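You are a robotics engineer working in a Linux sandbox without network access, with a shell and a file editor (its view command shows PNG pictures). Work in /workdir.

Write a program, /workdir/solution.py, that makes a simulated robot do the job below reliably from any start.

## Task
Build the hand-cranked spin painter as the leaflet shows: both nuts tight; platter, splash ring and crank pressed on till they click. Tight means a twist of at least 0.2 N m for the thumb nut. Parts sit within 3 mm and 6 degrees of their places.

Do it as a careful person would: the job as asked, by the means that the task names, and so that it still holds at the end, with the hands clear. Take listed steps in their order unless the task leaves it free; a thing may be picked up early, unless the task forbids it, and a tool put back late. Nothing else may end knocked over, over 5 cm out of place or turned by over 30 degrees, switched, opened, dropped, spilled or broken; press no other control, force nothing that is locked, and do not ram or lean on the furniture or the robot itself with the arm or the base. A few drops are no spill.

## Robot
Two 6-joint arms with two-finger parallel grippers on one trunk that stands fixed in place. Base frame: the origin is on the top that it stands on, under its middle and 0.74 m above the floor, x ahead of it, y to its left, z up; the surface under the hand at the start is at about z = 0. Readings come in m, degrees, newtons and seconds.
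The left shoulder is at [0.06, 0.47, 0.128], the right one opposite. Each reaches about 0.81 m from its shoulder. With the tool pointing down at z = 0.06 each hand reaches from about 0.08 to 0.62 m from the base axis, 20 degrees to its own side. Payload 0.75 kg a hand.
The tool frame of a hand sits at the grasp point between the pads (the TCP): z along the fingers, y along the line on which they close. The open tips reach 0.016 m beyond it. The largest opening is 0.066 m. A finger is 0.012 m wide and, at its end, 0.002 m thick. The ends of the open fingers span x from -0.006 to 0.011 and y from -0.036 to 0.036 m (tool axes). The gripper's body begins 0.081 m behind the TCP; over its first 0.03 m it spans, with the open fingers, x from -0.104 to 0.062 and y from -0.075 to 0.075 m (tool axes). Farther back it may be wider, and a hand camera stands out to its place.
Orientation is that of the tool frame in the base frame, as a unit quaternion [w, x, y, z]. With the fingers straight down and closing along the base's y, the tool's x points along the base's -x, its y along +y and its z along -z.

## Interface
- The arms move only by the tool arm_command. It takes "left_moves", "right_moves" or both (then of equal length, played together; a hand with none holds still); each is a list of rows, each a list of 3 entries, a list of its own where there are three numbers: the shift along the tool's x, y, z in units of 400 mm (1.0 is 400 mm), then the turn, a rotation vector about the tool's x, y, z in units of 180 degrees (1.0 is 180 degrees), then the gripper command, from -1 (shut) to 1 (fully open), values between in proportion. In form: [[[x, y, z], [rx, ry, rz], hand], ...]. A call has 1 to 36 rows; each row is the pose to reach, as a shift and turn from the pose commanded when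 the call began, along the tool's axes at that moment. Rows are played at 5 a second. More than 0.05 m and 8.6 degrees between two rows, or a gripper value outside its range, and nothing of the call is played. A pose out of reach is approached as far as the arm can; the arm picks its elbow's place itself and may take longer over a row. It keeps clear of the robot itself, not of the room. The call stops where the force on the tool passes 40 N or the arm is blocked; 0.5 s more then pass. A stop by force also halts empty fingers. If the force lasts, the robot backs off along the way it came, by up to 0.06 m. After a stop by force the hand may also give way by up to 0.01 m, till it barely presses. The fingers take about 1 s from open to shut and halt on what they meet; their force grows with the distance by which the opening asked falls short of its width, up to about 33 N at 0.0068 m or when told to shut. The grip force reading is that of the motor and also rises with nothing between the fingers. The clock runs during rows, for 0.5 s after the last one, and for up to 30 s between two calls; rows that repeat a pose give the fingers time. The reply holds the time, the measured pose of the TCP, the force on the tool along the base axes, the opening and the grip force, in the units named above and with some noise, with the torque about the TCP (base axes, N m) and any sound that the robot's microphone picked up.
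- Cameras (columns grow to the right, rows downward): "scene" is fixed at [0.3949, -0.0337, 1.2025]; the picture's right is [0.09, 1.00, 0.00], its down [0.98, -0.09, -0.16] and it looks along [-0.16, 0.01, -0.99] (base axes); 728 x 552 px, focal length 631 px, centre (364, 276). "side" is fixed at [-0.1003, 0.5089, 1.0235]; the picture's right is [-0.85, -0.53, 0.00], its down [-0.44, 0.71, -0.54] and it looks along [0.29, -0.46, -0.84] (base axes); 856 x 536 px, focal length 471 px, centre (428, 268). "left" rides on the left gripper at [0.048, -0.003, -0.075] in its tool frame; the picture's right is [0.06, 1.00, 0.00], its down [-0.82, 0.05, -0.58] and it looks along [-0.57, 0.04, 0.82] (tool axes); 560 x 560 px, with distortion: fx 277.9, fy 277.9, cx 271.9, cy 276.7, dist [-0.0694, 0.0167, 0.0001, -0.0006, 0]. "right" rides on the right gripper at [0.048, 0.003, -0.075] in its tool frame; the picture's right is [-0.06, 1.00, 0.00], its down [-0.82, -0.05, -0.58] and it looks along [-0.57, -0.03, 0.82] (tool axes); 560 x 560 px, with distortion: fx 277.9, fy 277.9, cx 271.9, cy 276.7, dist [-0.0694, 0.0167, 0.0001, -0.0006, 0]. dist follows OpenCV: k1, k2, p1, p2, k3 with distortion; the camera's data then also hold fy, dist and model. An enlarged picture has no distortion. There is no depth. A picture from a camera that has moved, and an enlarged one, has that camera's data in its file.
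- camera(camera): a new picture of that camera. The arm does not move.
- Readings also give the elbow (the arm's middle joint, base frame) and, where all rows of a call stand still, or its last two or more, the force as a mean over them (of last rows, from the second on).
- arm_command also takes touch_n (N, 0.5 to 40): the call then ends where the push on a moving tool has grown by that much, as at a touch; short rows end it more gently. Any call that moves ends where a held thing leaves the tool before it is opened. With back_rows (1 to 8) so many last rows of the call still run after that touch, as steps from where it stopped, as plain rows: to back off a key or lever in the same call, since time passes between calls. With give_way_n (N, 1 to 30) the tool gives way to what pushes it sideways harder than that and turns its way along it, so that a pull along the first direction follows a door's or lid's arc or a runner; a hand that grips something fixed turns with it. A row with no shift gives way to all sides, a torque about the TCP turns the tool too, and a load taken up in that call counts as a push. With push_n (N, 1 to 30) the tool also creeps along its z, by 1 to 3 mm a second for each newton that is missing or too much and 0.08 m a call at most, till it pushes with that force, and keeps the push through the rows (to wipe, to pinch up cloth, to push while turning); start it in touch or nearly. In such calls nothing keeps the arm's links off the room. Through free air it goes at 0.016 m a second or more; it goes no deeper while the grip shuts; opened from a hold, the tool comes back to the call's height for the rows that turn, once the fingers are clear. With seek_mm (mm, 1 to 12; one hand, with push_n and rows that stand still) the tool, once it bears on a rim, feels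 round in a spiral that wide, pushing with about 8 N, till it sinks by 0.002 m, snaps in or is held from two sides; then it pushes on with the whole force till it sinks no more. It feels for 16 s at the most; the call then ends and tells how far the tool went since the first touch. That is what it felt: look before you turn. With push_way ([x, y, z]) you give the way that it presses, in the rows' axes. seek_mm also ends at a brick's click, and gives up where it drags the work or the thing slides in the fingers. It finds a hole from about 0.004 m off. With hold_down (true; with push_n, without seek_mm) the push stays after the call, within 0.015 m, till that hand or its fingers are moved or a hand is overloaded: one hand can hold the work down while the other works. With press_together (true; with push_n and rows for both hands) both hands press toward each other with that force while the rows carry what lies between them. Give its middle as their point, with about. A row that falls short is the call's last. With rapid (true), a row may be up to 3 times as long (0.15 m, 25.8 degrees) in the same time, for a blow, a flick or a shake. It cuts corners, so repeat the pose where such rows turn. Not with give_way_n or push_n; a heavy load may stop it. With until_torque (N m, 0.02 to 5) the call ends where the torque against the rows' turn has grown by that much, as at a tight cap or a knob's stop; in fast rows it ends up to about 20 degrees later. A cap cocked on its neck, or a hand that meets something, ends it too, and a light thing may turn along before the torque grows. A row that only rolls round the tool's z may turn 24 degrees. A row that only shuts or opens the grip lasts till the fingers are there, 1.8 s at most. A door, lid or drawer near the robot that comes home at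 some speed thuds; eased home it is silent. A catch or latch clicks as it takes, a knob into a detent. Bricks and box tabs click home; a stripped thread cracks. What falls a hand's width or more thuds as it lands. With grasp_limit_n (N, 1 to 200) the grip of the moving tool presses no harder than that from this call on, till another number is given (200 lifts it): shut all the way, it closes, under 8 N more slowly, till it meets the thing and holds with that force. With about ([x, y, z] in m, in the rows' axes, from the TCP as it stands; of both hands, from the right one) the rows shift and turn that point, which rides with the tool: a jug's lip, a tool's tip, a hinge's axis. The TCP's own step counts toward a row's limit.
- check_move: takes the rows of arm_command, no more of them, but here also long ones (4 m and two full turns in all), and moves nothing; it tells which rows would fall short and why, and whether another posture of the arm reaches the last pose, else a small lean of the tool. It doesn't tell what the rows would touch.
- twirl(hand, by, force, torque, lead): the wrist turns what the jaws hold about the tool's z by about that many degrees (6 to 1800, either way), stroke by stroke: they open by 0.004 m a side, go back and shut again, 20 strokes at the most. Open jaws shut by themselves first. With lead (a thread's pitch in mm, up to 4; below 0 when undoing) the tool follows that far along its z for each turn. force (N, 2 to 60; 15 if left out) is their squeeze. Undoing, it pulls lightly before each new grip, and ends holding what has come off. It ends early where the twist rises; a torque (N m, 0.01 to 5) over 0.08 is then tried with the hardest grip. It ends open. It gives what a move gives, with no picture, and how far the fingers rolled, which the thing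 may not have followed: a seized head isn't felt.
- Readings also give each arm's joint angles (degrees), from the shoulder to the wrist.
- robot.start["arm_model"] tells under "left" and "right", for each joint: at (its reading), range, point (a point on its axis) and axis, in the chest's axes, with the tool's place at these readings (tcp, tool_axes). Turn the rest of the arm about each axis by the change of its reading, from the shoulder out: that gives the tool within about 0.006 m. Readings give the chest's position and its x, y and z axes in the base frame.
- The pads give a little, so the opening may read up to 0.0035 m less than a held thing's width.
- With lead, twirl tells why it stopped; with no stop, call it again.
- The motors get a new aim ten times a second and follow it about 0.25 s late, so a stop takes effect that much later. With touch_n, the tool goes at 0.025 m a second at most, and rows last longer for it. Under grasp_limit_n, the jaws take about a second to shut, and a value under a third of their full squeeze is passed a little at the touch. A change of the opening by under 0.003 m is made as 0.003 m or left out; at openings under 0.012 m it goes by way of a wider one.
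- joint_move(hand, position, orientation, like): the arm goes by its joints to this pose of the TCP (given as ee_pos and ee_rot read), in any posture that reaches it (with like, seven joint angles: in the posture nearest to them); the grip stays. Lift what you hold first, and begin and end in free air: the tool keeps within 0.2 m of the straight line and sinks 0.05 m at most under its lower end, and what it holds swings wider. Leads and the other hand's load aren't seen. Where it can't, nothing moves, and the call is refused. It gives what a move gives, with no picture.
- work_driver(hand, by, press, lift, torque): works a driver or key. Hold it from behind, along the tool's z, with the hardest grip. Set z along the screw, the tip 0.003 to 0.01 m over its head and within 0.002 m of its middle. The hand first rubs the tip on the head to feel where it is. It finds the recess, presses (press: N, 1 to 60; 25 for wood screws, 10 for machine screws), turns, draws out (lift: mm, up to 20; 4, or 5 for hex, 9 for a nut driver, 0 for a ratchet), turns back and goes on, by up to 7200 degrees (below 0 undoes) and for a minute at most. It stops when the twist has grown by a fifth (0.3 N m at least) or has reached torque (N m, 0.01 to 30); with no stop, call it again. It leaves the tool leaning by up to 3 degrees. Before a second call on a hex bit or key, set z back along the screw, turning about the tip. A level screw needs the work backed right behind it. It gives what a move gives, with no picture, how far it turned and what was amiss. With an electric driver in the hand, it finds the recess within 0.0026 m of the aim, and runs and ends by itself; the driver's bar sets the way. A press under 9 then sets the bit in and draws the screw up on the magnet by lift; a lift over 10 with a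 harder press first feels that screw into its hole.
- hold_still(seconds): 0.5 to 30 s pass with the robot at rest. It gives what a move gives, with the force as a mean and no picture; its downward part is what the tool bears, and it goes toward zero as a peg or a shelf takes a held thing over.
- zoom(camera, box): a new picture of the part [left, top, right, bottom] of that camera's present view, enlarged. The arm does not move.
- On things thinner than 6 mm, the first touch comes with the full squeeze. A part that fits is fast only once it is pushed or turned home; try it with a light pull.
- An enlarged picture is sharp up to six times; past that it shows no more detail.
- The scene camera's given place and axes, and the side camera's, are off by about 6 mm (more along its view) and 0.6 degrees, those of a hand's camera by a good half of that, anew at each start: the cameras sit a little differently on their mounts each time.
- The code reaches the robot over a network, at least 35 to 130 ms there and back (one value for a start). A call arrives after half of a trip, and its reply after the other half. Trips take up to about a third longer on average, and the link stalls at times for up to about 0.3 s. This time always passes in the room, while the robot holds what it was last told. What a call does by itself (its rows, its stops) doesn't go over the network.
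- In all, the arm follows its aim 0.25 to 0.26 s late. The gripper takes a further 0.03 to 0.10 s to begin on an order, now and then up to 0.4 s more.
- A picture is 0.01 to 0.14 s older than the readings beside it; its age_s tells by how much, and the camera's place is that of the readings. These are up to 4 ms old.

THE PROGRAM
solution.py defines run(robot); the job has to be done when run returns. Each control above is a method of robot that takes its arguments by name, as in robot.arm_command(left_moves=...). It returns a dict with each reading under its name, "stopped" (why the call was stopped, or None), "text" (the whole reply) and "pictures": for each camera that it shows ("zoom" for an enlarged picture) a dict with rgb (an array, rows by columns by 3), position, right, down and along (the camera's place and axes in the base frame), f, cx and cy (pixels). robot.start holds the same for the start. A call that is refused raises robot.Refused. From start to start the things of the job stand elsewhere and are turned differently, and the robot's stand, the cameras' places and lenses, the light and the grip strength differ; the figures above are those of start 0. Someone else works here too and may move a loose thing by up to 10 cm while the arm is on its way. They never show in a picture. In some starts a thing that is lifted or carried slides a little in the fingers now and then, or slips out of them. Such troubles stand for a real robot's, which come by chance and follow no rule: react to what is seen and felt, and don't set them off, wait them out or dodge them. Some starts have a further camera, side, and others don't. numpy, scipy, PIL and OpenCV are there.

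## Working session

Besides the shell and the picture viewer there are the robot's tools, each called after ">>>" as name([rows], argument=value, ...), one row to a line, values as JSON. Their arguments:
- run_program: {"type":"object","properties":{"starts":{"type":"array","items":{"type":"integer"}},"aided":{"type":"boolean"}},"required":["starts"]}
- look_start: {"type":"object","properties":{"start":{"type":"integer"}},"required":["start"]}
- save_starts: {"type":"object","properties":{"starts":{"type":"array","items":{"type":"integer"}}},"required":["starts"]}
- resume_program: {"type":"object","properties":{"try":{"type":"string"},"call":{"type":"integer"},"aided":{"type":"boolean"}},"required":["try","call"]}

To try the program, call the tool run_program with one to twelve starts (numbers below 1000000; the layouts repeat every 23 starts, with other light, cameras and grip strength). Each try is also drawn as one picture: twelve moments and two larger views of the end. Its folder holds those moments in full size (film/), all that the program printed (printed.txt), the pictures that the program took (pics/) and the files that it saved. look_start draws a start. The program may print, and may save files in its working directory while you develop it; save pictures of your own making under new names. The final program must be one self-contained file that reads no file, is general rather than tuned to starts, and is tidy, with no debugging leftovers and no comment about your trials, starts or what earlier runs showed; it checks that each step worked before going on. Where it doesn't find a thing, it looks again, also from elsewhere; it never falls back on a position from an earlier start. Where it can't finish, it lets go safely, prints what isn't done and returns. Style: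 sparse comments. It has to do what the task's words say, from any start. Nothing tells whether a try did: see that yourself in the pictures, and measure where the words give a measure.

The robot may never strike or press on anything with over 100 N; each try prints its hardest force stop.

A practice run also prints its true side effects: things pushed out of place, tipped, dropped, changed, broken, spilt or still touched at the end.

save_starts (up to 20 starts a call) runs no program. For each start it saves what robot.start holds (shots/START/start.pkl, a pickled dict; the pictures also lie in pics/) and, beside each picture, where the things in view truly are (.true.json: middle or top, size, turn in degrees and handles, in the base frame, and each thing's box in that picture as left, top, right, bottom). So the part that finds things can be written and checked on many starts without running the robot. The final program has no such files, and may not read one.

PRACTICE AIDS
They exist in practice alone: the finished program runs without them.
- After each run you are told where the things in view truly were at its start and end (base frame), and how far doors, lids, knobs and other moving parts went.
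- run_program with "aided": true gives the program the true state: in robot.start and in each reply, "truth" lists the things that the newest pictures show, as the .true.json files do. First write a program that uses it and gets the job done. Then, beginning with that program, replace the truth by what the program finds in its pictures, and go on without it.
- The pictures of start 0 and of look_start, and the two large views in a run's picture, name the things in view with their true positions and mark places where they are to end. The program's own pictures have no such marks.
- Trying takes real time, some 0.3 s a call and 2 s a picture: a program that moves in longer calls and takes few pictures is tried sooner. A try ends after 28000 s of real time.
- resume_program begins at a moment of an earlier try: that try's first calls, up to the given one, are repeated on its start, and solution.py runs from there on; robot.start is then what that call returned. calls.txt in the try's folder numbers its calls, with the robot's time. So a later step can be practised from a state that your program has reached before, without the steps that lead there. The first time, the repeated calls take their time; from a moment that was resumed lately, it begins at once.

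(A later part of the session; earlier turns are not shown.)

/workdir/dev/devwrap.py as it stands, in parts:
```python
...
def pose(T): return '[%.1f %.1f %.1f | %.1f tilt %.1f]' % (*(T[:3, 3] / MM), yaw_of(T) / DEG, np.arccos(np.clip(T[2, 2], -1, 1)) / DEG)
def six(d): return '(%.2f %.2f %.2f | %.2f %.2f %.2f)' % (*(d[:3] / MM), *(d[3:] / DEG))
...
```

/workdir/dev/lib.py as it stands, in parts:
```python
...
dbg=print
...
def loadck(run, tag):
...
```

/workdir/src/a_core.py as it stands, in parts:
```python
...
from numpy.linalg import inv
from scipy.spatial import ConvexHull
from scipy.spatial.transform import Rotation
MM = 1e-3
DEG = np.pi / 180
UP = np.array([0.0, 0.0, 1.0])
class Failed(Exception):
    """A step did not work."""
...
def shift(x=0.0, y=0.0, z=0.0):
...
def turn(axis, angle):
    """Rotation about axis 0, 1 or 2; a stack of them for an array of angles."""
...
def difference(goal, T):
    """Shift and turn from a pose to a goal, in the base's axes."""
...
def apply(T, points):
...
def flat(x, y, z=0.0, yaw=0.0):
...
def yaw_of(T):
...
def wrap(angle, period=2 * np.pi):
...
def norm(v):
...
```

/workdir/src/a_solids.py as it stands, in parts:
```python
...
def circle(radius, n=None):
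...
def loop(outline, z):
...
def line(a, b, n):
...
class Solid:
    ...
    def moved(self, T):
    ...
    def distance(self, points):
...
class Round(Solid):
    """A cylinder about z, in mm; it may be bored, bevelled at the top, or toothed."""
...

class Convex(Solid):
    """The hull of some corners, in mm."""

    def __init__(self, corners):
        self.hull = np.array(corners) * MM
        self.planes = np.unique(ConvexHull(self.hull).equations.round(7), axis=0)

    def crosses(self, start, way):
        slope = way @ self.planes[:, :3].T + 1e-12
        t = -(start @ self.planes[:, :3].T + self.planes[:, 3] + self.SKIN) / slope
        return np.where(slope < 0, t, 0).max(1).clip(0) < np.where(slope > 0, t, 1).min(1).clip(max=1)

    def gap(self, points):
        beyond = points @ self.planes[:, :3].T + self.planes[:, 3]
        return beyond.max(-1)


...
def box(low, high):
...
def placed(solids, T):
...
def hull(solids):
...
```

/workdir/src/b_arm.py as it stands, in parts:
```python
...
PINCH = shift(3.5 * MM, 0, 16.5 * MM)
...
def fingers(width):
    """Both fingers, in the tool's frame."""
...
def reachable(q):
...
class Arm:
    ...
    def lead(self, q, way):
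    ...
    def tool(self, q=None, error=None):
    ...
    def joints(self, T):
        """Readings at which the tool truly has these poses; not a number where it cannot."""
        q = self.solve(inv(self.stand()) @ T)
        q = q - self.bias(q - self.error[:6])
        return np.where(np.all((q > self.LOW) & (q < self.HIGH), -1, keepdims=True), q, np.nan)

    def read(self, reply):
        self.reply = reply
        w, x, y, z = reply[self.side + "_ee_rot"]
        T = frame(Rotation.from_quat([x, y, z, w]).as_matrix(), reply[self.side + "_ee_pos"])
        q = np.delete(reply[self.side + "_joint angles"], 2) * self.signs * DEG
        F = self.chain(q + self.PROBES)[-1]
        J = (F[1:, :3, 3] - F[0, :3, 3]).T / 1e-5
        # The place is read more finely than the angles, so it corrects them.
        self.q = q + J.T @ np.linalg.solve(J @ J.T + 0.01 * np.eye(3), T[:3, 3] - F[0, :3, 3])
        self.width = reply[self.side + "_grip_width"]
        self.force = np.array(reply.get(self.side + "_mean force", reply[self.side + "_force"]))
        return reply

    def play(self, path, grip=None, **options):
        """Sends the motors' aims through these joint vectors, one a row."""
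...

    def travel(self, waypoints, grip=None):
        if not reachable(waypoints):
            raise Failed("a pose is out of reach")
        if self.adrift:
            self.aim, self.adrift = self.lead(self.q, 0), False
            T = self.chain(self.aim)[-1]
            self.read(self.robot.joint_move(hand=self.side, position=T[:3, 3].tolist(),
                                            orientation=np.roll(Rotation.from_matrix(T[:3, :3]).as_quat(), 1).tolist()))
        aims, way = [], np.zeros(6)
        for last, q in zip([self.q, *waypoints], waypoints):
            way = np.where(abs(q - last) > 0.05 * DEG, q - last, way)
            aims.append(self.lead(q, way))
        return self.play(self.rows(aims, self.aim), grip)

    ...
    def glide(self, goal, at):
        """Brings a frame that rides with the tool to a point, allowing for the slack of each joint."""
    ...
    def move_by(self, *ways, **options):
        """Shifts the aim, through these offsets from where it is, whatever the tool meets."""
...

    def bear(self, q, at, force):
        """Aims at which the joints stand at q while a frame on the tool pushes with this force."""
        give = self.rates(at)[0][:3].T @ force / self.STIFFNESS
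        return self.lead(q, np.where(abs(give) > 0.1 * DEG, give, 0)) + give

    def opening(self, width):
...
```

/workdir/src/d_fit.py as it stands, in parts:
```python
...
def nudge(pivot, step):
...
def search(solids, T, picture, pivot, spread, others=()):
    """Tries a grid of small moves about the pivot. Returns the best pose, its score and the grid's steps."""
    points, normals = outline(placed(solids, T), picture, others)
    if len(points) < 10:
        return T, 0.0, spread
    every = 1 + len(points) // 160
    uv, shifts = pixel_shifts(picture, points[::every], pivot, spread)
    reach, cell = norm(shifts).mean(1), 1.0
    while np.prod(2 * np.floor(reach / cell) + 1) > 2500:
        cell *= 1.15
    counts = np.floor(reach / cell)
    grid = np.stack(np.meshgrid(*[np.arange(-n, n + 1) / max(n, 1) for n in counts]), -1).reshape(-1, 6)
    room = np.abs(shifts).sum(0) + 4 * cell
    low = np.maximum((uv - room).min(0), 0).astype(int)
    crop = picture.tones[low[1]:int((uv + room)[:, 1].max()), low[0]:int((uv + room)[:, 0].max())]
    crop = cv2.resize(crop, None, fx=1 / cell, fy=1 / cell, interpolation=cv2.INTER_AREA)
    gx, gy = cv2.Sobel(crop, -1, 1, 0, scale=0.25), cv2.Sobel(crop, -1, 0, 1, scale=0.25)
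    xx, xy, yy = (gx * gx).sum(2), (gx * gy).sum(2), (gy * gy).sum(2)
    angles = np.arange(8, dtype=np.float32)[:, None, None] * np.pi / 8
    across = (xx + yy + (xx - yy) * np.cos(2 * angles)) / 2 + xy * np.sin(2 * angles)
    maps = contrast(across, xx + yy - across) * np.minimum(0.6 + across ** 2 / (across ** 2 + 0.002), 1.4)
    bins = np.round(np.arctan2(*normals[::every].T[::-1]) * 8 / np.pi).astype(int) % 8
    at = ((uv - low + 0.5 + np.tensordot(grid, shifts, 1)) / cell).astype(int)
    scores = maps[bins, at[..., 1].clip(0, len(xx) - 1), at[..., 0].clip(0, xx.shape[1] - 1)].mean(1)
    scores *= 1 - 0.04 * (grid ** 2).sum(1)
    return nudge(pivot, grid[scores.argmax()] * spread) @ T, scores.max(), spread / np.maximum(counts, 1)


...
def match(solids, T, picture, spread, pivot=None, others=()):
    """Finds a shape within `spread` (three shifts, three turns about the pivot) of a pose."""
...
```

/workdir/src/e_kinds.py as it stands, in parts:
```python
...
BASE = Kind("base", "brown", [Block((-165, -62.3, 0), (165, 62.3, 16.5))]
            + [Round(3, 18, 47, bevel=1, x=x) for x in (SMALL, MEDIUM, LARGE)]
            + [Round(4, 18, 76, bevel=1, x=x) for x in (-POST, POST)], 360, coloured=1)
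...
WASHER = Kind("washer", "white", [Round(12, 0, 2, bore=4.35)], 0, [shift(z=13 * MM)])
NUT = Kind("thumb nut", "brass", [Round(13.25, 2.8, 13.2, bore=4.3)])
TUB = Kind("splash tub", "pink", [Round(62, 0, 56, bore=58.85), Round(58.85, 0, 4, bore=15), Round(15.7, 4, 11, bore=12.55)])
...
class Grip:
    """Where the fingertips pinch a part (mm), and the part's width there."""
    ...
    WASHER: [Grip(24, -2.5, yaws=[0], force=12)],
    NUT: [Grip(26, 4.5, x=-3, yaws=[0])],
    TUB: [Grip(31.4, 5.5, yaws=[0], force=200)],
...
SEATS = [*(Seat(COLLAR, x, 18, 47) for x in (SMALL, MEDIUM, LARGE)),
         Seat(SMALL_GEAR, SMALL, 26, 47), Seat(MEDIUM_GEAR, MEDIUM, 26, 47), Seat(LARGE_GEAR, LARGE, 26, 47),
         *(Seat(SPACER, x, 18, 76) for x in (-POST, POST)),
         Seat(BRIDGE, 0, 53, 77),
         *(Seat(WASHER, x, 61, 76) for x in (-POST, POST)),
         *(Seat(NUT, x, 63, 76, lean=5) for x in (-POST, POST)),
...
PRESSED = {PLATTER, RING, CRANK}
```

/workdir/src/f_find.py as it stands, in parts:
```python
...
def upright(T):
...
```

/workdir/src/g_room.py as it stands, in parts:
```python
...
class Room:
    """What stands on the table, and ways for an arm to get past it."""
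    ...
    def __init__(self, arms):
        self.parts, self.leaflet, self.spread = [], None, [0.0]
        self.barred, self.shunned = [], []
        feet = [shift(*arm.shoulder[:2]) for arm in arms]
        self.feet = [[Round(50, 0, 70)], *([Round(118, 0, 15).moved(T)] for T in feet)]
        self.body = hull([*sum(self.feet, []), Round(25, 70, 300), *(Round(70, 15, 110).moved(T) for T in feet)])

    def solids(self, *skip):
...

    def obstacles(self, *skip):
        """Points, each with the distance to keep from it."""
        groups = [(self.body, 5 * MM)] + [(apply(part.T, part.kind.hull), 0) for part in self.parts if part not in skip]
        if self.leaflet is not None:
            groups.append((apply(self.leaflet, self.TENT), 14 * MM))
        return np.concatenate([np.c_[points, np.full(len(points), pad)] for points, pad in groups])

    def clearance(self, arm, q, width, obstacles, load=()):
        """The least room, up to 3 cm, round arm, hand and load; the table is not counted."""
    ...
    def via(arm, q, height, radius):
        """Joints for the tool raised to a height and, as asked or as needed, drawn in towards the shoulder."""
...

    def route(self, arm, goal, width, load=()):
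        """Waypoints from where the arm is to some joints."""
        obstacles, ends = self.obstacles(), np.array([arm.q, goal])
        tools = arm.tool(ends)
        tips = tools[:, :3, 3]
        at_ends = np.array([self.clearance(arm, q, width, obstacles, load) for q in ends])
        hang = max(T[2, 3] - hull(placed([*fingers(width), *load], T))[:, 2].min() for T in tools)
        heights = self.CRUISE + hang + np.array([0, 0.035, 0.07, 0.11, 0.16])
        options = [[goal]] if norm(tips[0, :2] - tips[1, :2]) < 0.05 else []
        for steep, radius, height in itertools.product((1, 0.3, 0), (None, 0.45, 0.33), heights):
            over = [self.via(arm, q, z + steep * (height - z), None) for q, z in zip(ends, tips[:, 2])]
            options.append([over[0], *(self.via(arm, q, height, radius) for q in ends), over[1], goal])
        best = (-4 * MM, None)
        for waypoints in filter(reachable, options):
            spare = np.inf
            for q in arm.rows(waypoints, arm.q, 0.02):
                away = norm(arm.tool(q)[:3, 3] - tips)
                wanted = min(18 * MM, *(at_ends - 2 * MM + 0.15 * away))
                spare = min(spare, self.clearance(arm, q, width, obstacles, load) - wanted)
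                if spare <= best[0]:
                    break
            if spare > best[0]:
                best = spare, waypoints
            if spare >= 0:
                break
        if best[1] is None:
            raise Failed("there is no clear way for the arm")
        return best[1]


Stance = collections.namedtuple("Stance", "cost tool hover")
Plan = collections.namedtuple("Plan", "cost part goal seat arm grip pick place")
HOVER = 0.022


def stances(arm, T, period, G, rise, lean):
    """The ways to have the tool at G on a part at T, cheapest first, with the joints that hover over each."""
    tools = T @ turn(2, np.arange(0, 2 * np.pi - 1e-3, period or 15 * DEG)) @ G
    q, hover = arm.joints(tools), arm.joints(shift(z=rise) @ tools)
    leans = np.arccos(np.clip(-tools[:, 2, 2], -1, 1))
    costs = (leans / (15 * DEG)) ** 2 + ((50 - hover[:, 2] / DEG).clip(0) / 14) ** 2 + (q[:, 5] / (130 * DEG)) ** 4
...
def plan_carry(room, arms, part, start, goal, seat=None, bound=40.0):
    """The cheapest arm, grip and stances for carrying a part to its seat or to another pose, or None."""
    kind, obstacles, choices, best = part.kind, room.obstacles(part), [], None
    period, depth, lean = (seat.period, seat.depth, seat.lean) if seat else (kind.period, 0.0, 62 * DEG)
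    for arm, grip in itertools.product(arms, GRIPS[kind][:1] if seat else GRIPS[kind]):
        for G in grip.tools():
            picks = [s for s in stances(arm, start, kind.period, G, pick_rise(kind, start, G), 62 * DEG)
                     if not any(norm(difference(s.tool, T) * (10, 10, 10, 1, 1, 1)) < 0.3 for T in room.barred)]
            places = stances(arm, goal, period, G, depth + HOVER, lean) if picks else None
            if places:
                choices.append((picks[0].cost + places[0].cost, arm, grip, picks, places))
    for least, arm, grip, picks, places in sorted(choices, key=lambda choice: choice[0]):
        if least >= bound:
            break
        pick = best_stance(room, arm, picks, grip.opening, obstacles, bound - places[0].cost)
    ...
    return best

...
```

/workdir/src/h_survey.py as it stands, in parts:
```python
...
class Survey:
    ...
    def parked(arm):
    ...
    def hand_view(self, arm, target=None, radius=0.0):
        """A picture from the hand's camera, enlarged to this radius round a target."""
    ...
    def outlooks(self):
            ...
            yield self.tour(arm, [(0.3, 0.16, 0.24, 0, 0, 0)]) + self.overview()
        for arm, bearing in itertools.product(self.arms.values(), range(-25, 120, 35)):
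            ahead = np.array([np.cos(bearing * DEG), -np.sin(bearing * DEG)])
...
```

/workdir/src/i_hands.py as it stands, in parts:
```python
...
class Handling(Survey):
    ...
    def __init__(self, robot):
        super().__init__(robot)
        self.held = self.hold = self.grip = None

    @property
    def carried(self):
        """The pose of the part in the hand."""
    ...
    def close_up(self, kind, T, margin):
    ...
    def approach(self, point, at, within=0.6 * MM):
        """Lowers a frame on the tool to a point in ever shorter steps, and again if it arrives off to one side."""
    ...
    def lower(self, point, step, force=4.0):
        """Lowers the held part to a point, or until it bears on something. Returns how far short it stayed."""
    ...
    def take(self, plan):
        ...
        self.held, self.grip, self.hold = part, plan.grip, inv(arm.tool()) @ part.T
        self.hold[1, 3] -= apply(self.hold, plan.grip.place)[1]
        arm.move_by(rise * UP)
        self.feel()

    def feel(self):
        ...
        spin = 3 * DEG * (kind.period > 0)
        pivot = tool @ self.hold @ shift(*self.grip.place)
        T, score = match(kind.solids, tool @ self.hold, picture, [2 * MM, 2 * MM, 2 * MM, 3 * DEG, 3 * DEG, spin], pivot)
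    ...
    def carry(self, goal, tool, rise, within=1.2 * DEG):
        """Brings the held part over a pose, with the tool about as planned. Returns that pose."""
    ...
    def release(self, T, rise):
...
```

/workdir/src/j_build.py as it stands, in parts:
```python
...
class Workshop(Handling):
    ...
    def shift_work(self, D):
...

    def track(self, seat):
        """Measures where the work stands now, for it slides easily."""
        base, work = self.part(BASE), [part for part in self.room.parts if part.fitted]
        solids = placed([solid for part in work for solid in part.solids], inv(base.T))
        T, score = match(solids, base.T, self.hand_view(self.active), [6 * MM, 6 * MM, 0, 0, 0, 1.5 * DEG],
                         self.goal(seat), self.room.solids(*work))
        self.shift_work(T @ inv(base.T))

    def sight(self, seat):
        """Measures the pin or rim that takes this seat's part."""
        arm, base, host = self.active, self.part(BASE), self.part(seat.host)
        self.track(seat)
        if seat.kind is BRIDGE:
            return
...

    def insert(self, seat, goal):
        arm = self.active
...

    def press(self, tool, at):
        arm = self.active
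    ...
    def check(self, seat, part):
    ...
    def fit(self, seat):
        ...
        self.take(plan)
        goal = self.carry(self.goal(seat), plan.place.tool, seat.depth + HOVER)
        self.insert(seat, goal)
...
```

View /workdir/v/a.png

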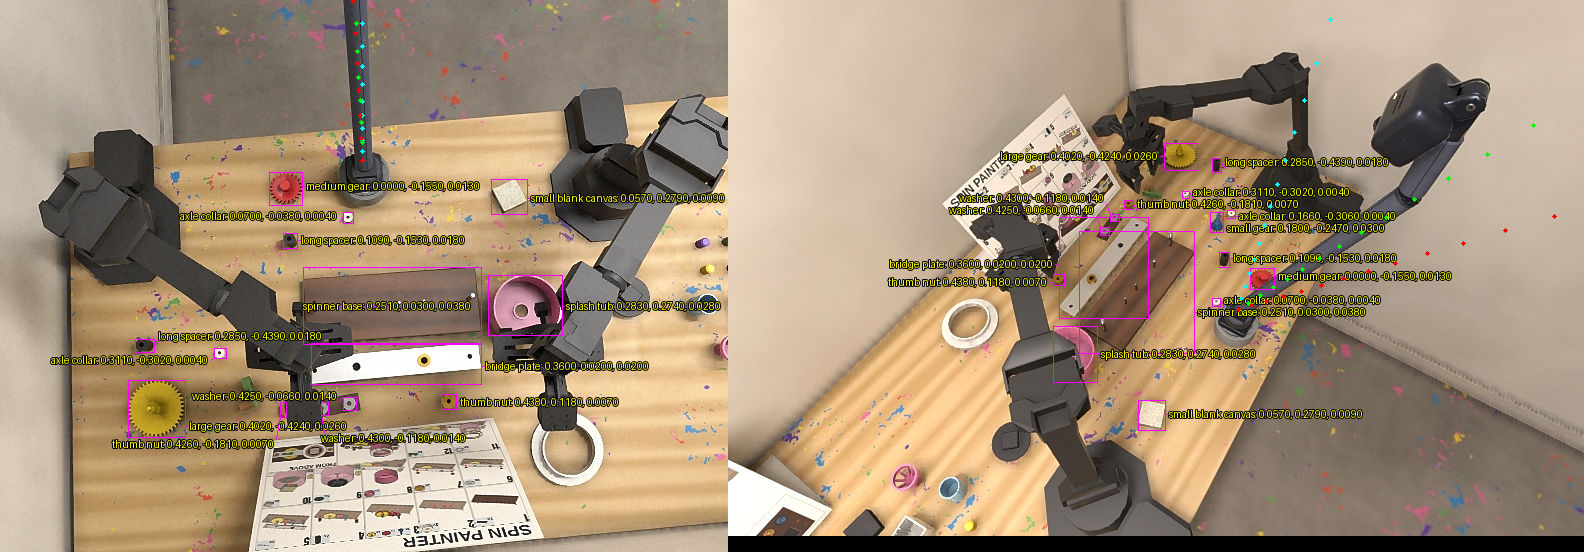

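```bash
cd /workdir; python - <<'E'
import re
def sub(f, a, b):
    s=open(f).read(); assert s.count(a)==1, (f, a[:40], s.count(a)); open(f,'w').write(s.replace(a,b))
def between(f, a, b, new):
    s=open(f).read(); i=s.index(a); j=s.index(b,i) if b else len(s); open(f,'w').write(s[:i]+new+s[j:])
sub('src/a_core.py','from scipy.spatial import ConvexHull','from scipy.sparse.csgraph import dijkstra\nfrom scipy.spatial import ConvexHull')
# nut
sub('src/a_solids.py','''class Convex(Solid):''','''class Knob(Round):
    """A prism about z with twelve flats, two of them facing along y."""

    def __init__(self, radius, low, high):
        super().__init__(radius, low, high)
        corners = apply(turn(2, 15 * DEG), loop(circle(radius / np.cos(15 * DEG), 12), 0))
        self.lines = np.concatenate([line(*side + z * UP, 3) for side in corners for z in (low, high)]) * MM

    def own_edges(self, eye):
        return self.lines


class Convex(Solid):''')
sub('src/e_kinds.py','[Round(13.25, 2.8, 13.2, bore=4.3)])','[Knob(13, 2.8, 13.2), Round(4.3, 13.1, 13.2)], 30, coloured=1)')
sub('src/e_kinds.py','Grip(26, 4.5, x=-3, yaws=[0])','Grip(26, 2.5, x=-3.5, yaws=[0])')
# room
sub('src/g_room.py','''        self.body = hull([*sum(self.feet, []), Round(25, 70, 300), *(Round(70, 15, 110).moved(T) for T in feet)])
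''','''        pole = Round(28, 0, 450).moved(shift(z=0.08) @ turn(1, -20 * DEG))
        self.body = hull([*sum(self.feet, []), pole, *(Round(70, 15, 110).moved(T) for T in feet)])
        self.dice = np.random.default_rng(0)
''')
sub('src/g_room.py','''    def obstacles(self, *skip):''','''    def rise(self, part, T):
        """How far over a pose a part has to be to be clear of what stands in or under it."""
        points = hull(self.solids(part))
        inside = box(*np.array([part.kind.hull.min(0) - UP, part.kind.hull.max(0) + UP]) / MM).moved(T).distance(points) < 0
        return HOVER + max(0.0, points[inside, 2].max(initial=0) - T[2, 3]) * upright(T)

    def obstacles(self, *skip):''')
between('src/g_room.py','    def route(self','Stance = ','''    def route(self, arm, goal, width, load=()):
        """Waypoints from where the arm is to some joints: up, across at cruising height and down, or round about."""
        obstacles, ends = self.obstacles(), np.array([arm.q, goal])
        tools, hand = arm.tool(ends), hull([*fingers(width), *load])
        at_ends = np.array([self.clearance(arm, q, width, obstacles, load) for q in ends])
        lows = np.array([apply(T, hand)[:, 2].min() for T in tools])

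        def spare(q):
            T = arm.tool(q)
            away = T[:3, 3] - tools[:, :3, 3]
            over = apply(T, hand)[:, 2].min() - min(self.CRUISE, *(lows + 2 * (norm(away[:, :2]) - 0.025).clip(0)))
            wanted = min(18 * MM, *(at_ends - 2 * MM + 0.15 * norm(away)))
            return over + 8 * MM if over < -8 * MM else self.clearance(arm, q, width, obstacles, load) - wanted

        heights = self.CRUISE + (tools[:, 2, 3] - lows).max() + np.array([0, 0.035, 0.07, 0.11, 0.16])
        usual = [self.via(arm, q, *way) for q in ends for way in itertools.product(heights, (None, 0.45, 0.33))]
        for count, allowance in ((0, 0), (60, 0), (200, -4 * MM)):
            others = ends + self.dice.normal(size=(count, 2, 6)) * (9, 10, 13, 0, 12, 30) * DEG
            stops = [q for q in [*usual, *others.reshape(-1, 6)] if arm.allows(q) and spare(q) >= allowance]
            way = shortest_way(arm, np.array([*ends, *stops]), lambda q: spare(q) >= allowance)
            if way is not None:
                return way
        raise Failed("there is no clear way for the arm")


def shortest_way(arm, stops, free):
    """The shortest chain of stops from the first to the second along which all joints are free, or None."""
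    tips = arm.tool(stops)[:, :3, 3]
    lengths = norm(tips - tips[:, None]) + 0.08 * abs(stops - stops[:, None]).max(-1) + 0.02
    clear = functools.cache(lambda a, b: all(map(free, arm.rows([stops[b]], stops[a], 0.02))))
    for _ in range(300):
        before, chain = dijkstra(lengths, indices=0, return_predecessors=True)[1], [1]
        if before[1] < 0:
            return None
        while chain[0]:
            chain.insert(0, before[chain[0]])
        legs = [(a, b) if a != 1 and b != 1 else (1, a + b - 1) for a, b in zip(chain, chain[1:])]
        a, b = next((leg for leg in legs if not clear(*leg)), (0, 0))
        if a == b:
            return list(stops[chain[1:]])
        lengths[a, b] = lengths[b, a] = 0
    return None


''')
sub('src/g_room.py','legs = [(a, b) if a != 1 and b != 1 else (1, a + b - 1) for a, b in zip(chain, chain[1:])]','legs = [sorted(leg) for leg in zip(chain, chain[1:])]')
sub('src/g_room.py','''    period, depth, lean = (seat.period, seat.depth, seat.lean) if seat else (kind.period, 0.0, 62 * DEG)
''','''    period, lean = (seat.period, seat.lean) if seat else (kind.period, 62 * DEG)
    rise = room.rise(part, goal) if seat else HOVER
''')
sub('src/g_room.py','stances(arm, goal, period, G, depth + HOVER, lean)','stances(arm, goal, period, G, rise, lean)')
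sub('src/b_arm.py','''        return np.where(np.all((q > self.LOW) & (q < self.HIGH), -1, keepdims=True), q, np.nan)
''','''        return np.where(self.allows(q)[..., None], q, np.nan)

    def allows(self, q):
        return np.all((q > self.LOW) & (q < self.HIGH), -1)
''')
sub('src/b_arm.py','''    def bear(self''','''    def roll(self, to, step, **options):
        """Turns the last joint alone, by a step a row."""
        rows = 2 + int(abs(to - self.aim[5]) / step)
        return self.play(np.linspace(self.aim, [*self.aim[:5], to], rows)[1:], **options)

    def bear(self''')
sub('src/b_arm.py','''        self.force = np.array(reply.get(self.side + "_mean force", reply[self.side + "_force"]))
''','''        self.force = np.array(reply.get(self.side + "_mean force", reply[self.side + "_force"]))
        self.twist = -T[:3, 2] @ reply[self.side + "_ft_torque"]
''')
sub('src/b_arm.py','''    def travel(self, waypoints, grip=None):
        if not reachable(waypoints):
            raise Failed("a pose is out of reach")
        if self.adrift:
            self.aim, self.adrift = self.lead(self.q, 0), False
            T = self.chain(self.aim)[-1]
            self.read(self.robot.joint_move(hand=self.side, position=T[:3, 3].tolist(),
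                                            orientation=np.roll(Rotation.from_matrix(T[:3, :3]).as_quat(), 1).tolist()))
''','''    def anchor(self):
        """Makes the aim known again after a call was cut short."""
        if self.adrift:
            self.aim, self.adrift = self.lead(self.q, 0), False
            T = self.chain(self.aim)[-1]
            self.read(self.robot.joint_move(hand=self.side, position=T[:3, 3].tolist(),
                                            orientation=np.roll(Rotation.from_matrix(T[:3, :3]).as_quat(), 1).tolist()))

    def travel(self, waypoints, grip=None):
        self.anchor()
''')
sub('src/d_fit.py','''    crop = cv2.resize(crop''','''    if min(crop.shape[:2]) < 4 * cell:
        return T, 0.0, spread
    crop = cv2.resize(crop''')
# hands
sub('src/i_hands.py','''        self.held = self.hold = self.grip = None
''','''        self.held = self.hold = self.grip = self.pinch = None
''')
sub('src/i_hands.py','''        self.hold[1, 3] -= apply(self.hold, plan.grip.place)[1]
        arm.move_by(rise * UP)
''','''        self.pinch = (G @ PINCH)[:3, 3]
        self.hold[1, 3] -= apply(self.hold, self.pinch)[1]
        arm.move_by(max(rise, self.room.rise(part, part.T)) * UP)
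''')
sub('src/i_hands.py','shift(*self.grip.place)','shift(*self.pinch)')
between('src/j_build.py','    def track(self','    def sight(','''    def track(self, seat):
        """Measures where the work stands now, for it slides easily."""
        base, work = self.part(BASE), [part for part in self.room.parts if part.fitted]
        solids = placed([solid for part in work for solid in part.solids], inv(base.T))
        picture, fits = self.hand_view(self.active), []
        for reach, swing in ((6 * MM, 1.5 * DEG), (25 * MM, 6 * DEG)):
            fits.append(match(solids, base.T, picture, [reach, reach, 0, 0, 0, swing], self.goal(seat), self.room.solids(*work)))
            if fits[-1][1] > 0.55:
                break
        T, score = max(fits, key=lambda fit: fit[1])
        self.shift_work(T @ inv(base.T))

''')
between('src/j_build.py','    def insert(self','    def press(','''    def wiggle(self, radius):
        """Moves the held part round a small circle, rocking it about its axis."""
        arm, kind, middle = self.active, self.held.kind, shift(*self.carried[:3, 3])
        sway = (kind.period > 0 and kind is not NUT) / kind.radius
        steps = [(x, y, 0, 0, 0, (x + y) * sway * 0.7) for x, y in [*circle(radius, 8), (0, 0)]]
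        q = arm.joints(np.array([nudge(middle, step) @ arm.tool() for step in steps]))
        arm.play(arm.aim + q - q[-1])

    def sink(self, point, step):
        """Lowers the held part to a point, wiggling it where it catches. Returns how far short it stayed."""
        short = self.lower(point, step)
        for radius in (1.5 * MM, 2.5 * MM, 3.5 * MM):
            if short < 2 * MM:
                break
            self.wiggle(radius)
            dbg('wiggled', six(difference(self.carried, shift(*point))), self.active.force)
            short = self.lower(point, step)
        return short

    def insert(self, seat, goal):
        mouth = goal[:3, 3] + seat.depth * UP
        self.approach(mouth + 2 * MM * UP, self.hold)
        if seat.kind in PRESSED:
            short = self.lower(goal[:3, 3], 2.5 * MM)
            dbg('entered', short / MM, six(difference(self.carried, goal)))
            return self.press(goal @ inv(self.hold), self.hold)
        short = self.sink(mouth - min(5 * MM, seat.depth) * UP, 2.5 * MM)
        dbg('entered', short / MM, six(difference(self.carried, goal)))
        if seat.kind is NUT:
            short = self.lower(goal[:3, 3] + 2 * MM * UP, 2 * MM)
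            dbg('lowered', short / MM, six(difference(self.carried, goal)))
            return self.screw(goal)
        short = self.sink(goal[:3, 3] + (MM - min(0, self.grip.place[2] - 2 * MM)) * UP, 8 * MM)
        dbg('lowered', short / MM, six(difference(self.carried, goal)))

    def regrip(self, nut, force):
        """Opens, turns the hand back as far as it goes and takes the nut by its flats again."""
        arm, hub = self.active, shift(z=PINCH[2, 3])
        arm.play([arm.aim], arm.opening(self.grip.opening))
        arm.anchor()
        arm.roll(-140 * DEG, 22 * DEG)
        nut, score = match(NUT.solids, nut, self.close_up(NUT, nut, 6 * MM), [3 * MM, 3 * MM, 2 * MM, 0, 0, 15 * DEG])
        dbg('nut', pose(nut), '%.2f' % score, 'hub', (arm.tool() @ hub)[:3, 3] / MM, arm.twist, 'J6', arm.q[5] / DEG)
        arm.roll(arm.aim[5] + wrap(yaw_of(arm.tool()) - yaw_of(nut), NUT.period), 22 * DEG)
        for _ in range(2):
            if norm(((arm.tool() @ hub)[:3, 3] - nut[:3, 3] - 3 * MM * UP) * (1, 1, 0.25)) > 0.6 * MM:
                arm.glide(nut[:3, 3] + 3 * MM * UP, hub)
        arm.play([arm.aim] * 3, -1.0, grasp_limit_n=force)
        dbg('  gripped', (arm.tool() @ hub)[:3, 3] / MM, arm.width, arm.twist, arm.force)
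        return nut

    def screw(self, goal):
        arm, nut = self.active, self.carried
        nut = flat(*nut[:3, 3], yaw_of(nut))
        arm.play([arm.aim] * 2, -1.0, grasp_limit_n=8)
        for k in range(14):
            start = arm.q[5]
            reply = arm.roll(155 * DEG, 12 * DEG, until_torque=0.12)
            dbg('stroke', k, (arm.q[5] - start) / DEG, arm.twist, arm.force, arm.width)
            nut = shift(z=-1.25 * MM * (arm.q[5] - start) / 2 / np.pi) @ nut
            if reply['stopped']:
                nut = self.regrip(nut, 200)
                start = arm.q[5]
                for _ in range(20):
                    arm.roll(arm.aim[5] + 1.5 * DEG, 22 * DEG)
                    dbg('   tighten', (arm.q[5] - start) / DEG, (arm.aim[5] - arm.q[5]) / DEG, arm.twist)
                    if arm.twist > 0.4:
                        arm.roll(arm.q[5], 22 * DEG)
                        return
            nut = self.regrip(nut, 8)

''')
between('src/j_build.py','        goal = self.carry(self.goal(seat)',None,'''        rise = self.room.rise(part, self.goal(seat))
        goal = self.carry(self.goal(seat), plan.place.tool, rise)
        self.insert(seat, goal)
        self.release(goal, rise)
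        self.check(seat, part)
''')
sub('src/h_survey.py','range(-25, 120, 35)','range(-25, 110, 32)')
E
cat > dev/r3.py <<'E'
import sys; sys.path.insert(0,'/workdir/dev')
from lib import *
import time
for run,k in (('024_start4',7),('024_start1',12),('024_start5',13)):
    ws=loadck(run,'x'); arm=ws.active; room=ws.room; fresh=Room(ws.arms.values()); room.body,room.dice=fresh.body,fresh.dice
    if ws.held:
        part=ws.held; goal=ws.goal(SEATS[k]); load=placed(part.kind.solids,ws.hold); print(room.rise(part,goal))
        qs=[arm.joints(shift(z=room.rise(part,goal))@goal@turn(2,a)@inv(ws.hold)) for a in (90*DEG,210*DEG)]
    else:
        plan=ws.plan(SEATS[k]); qs=[plan.pick.hover]; load=()
    for q in qs+[ws.parked(arm)]:
        t=time.time(); w=room.route(arm,q,0.035,load); print(run,round(time.time()-t,2),pose(arm.tool()),[pose(arm.tool(v)) for v in w])
E
python dev/r3.py
```

```text
024_start4 3.41 [279.5 -131.8 136.8 | -118.6 tilt 159.9] ['[635.7 -356.7 155.4 | -127.0 tilt 157.0]', '[657.3 -290.0 73.7 | -135.0 tilt 160.0]']
024_start4 0.08 [279.5 -131.8 136.8 | -118.6 tilt 159.9] ['[360.0 -413.6 240.0 | -180.0 tilt 180.0]']
0.034999999999999996
024_start1 0.17 [109.3 27.3 36.2 | -135.0 tilt 179.0] ['[109.3 27.3 104.1 | -135.0 tilt 179.0]', '[300.7 -104.1 118.4 | 150.1 tilt 179.5]']
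024_start1 0.17 [109.3 27.3 36.2 | -135.0 tilt 179.0] ['[109.3 27.3 104.1 | -135.0 tilt 179.0]', '[300.1 -105.6 118.4 | -89.9 tilt 179.5]']
024_start1 0.2 [109.3 27.3 36.2 | -135.0 tilt 179.0] ['[109.3 27.3 104.0 | -135.0 tilt 179.0]', '[360.0 -413.6 240.0 | 180.0 tilt 180.0]']
0.04699999999999999
024_start5 0.1 [304.3 -21.2 116.3 | 179.7 tilt 179.5] ['[305.6 -23.0 129.4 | 137.2 tilt 179.4]']
024_start5 0.11 [304.3 -21.2 116.3 | 179.7 tilt 179.5] ['[304.0 -16.6 129.4 | -102.8 tilt 179.4]']
024_start5 0.12 [304.3 -21.2 116.3 | 179.7 tilt 179.5] ['[360.0 413.6 240.0 | 180.0 tilt 180.0]']
```

```bash
cd /workdir; python dev/mk.py
```

```text
(no output)
```

>>> run_program(starts=[1,5])

```text
start 1: the program ran to its end; ended at 1369 s after 1060 calls; force stops 1, the hardest at 43 N; side effects: none; picture: runs/025_start1/film.png
truly, at the start (base frame, m): spinner base middle [0.304, 0.041, 0.038], turned -91.0 degrees; axle collar middle [0.163, -0.239, 0.004], turned 23.0 degrees; axle collar middle [0.256, -0.245, 0.004], turned -104.0 degrees; axle collar middle [0.105, -0.321, 0.004], turned 96.0 degrees; large gear middle [0.373, -0.226, 0.026], turned -90.0 degrees; medium gear middle [0.446, -0.415, 0.013], turned 97.0 degrees; small gear middle [0.221, -0.163, 0.03], turned 21.0 degrees; bridge plate middle [0.411, 0.012, 0.02], turned -89.0 degrees; long spacer middle [0.126, -0.062, 0.018], turned 134.0 degrees; washer middle [0.492, 0.01, 0.014], turned -86.0 degrees; long spacer middle [0.28, -0.475, 0.018], turned 134.0 degrees; washer middle [0.496, -0.041, 0.014], turned -86.0 degrees; splash tub middle [0.272, 0.311, 0.028], turned -90.0 degrees; small blank canvas middle [0.142, 0.104, 0.009], turned 60.0 degrees; thumb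 nut middle [0.48, 0.084, 0.007], turned -100.0 degrees; thumb nut middle [0.162, 0.036, 0.007], turned -52.0 degrees
truly, at the end (base frame, m): spinner base middle [0.28, 0.067, 0.038], turned -89.0 degrees; axle collar middle [0.28, 0.08, 0.022], turned 23.0 degrees; axle collar middle [0.279, 0.125, 0.022], turned -75.0 degrees; axle collar middle [0.282, 0.0, 0.022], turned 83.0 degrees; large gear middle [0.282, 0.0, 0.052], turned -90.0 degrees; medium gear middle [0.28, 0.08, 0.039], turned 159.0 degrees; small gear middle [0.279, 0.125, 0.056], turned 31.0 degrees; bridge plate middle [0.281, 0.066, 0.061], turned -89.0 degrees; long spacer middle [0.278, 0.211, 0.035], turned 179.0 degrees; washer middle [0.291, 0.202, 0.062], turned -103.0 degrees; long spacer middle [0.283, -0.079, 0.036], turned -165.0 degrees; washer middle [0.282, -0.078, 0.062], turned 126.0 degrees; splash tub middle [0.279, 0.124, 0.089], turned -59.0 degrees; small blank canvas middle [0.28, 0.125, 0.1], turned 180.0 degrees; thumb nut middle [0.283, -0.078, 0.07], turned -44.0 degrees; thumb nut middle [0.278, 0.212, 0.069], turned 1.0 degrees
e Failed(f"the {kind.name} was not where it had been seen")
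<run_path>.Failed: the crank was not where it had been seen

start 5: the program ran to its end; ended at 1155 s after 937 calls; force stops 0; side effects: none; picture: runs/025_start5/film.png
truly, at the start (base frame, m): spinner base middle [0.297, -0.089, 0.038], turned -89.0 degrees; axle collar middle [0.496, -0.288, 0.004], turned 1.0 degrees; axle collar middle [0.37, -0.518, 0.004], turned 38.0 degrees; axle collar middle [0.294, -0.48, 0.004], turned 55.0 degrees; large gear middle [0.573, -0.395, 0.026], turned 167.0 degrees; medium gear middle [0.433, -0.36, 0.013], turned 2.0 degrees; small gear middle [0.222, -0.383, 0.03], turned -179.0 degrees; bridge plate middle [0.425, -0.079, 0.02], turned -90.0 degrees; long spacer middle [0.315, -0.303, 0.018], turned -36.0 degrees; washer middle [0.494, -0.172, 0.014], turned -86.0 degrees; long spacer middle [0.169, -0.004, 0.018], turned 155.0 degrees; washer middle [0.498, -0.224, 0.014], turned -86.0 degrees; splash tub middle [0.274, 0.212, 0.028], turned -77.0 degrees; small blank canvas middle [0.06, 0.097, 0.009], turned 172.0 degrees; thumb nut middle [0.487, -0.013, 0.007], turned 151.0 degrees; thumb nut middle [0.384, 0.141, 0.007], turned 98.0 degrees
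truly, at the end (base frame, m): spinner base middle [0.302, -0.121, 0.038], turned -90.0 degrees; axle collar middle [0.302, -0.188, 0.022], turned -113.0 degrees; axle collar middle [0.302, -0.107, 0.022], turned 116.0 degrees; axle collar middle [0.303, -0.061, 0.022], turned 120.0 degrees; large gear middle [0.303, -0.187, 0.052], turned -135.0 degrees; medium gear middle [0.302, -0.107, 0.039], turned 83.0 degrees; small gear middle [0.303, -0.062, 0.056], turned -150.0 degrees; bridge plate middle [0.302, -0.121, 0.061], turned -90.0 degrees; long spacer middle [0.302, -0.266, 0.035], turned -7.0 degrees; washer middle [0.303, 0.025, 0.062], turned -53.0 degrees; long spacer middle [0.302, 0.024, 0.036], turned -143.0 degrees; washer middle [0.302, -0.265, 0.062], turned -161.0 degrees; splash tub middle [0.302, -0.062, 0.089], turned -78.0 degrees; small blank canvas middle [0.06, 0.097, 0.009], turned 172.0 degrees; thumb nut middle [0.302, -0.266, 0.069], turned 39.0 degrees; thumb nut middle [0.302, 0.024, 0.069], turned 48.0 degrees
Failed(f"the {kind.name} was not where it had been seen")
<run_path>.Failed: the platter was not where it had been seen
```

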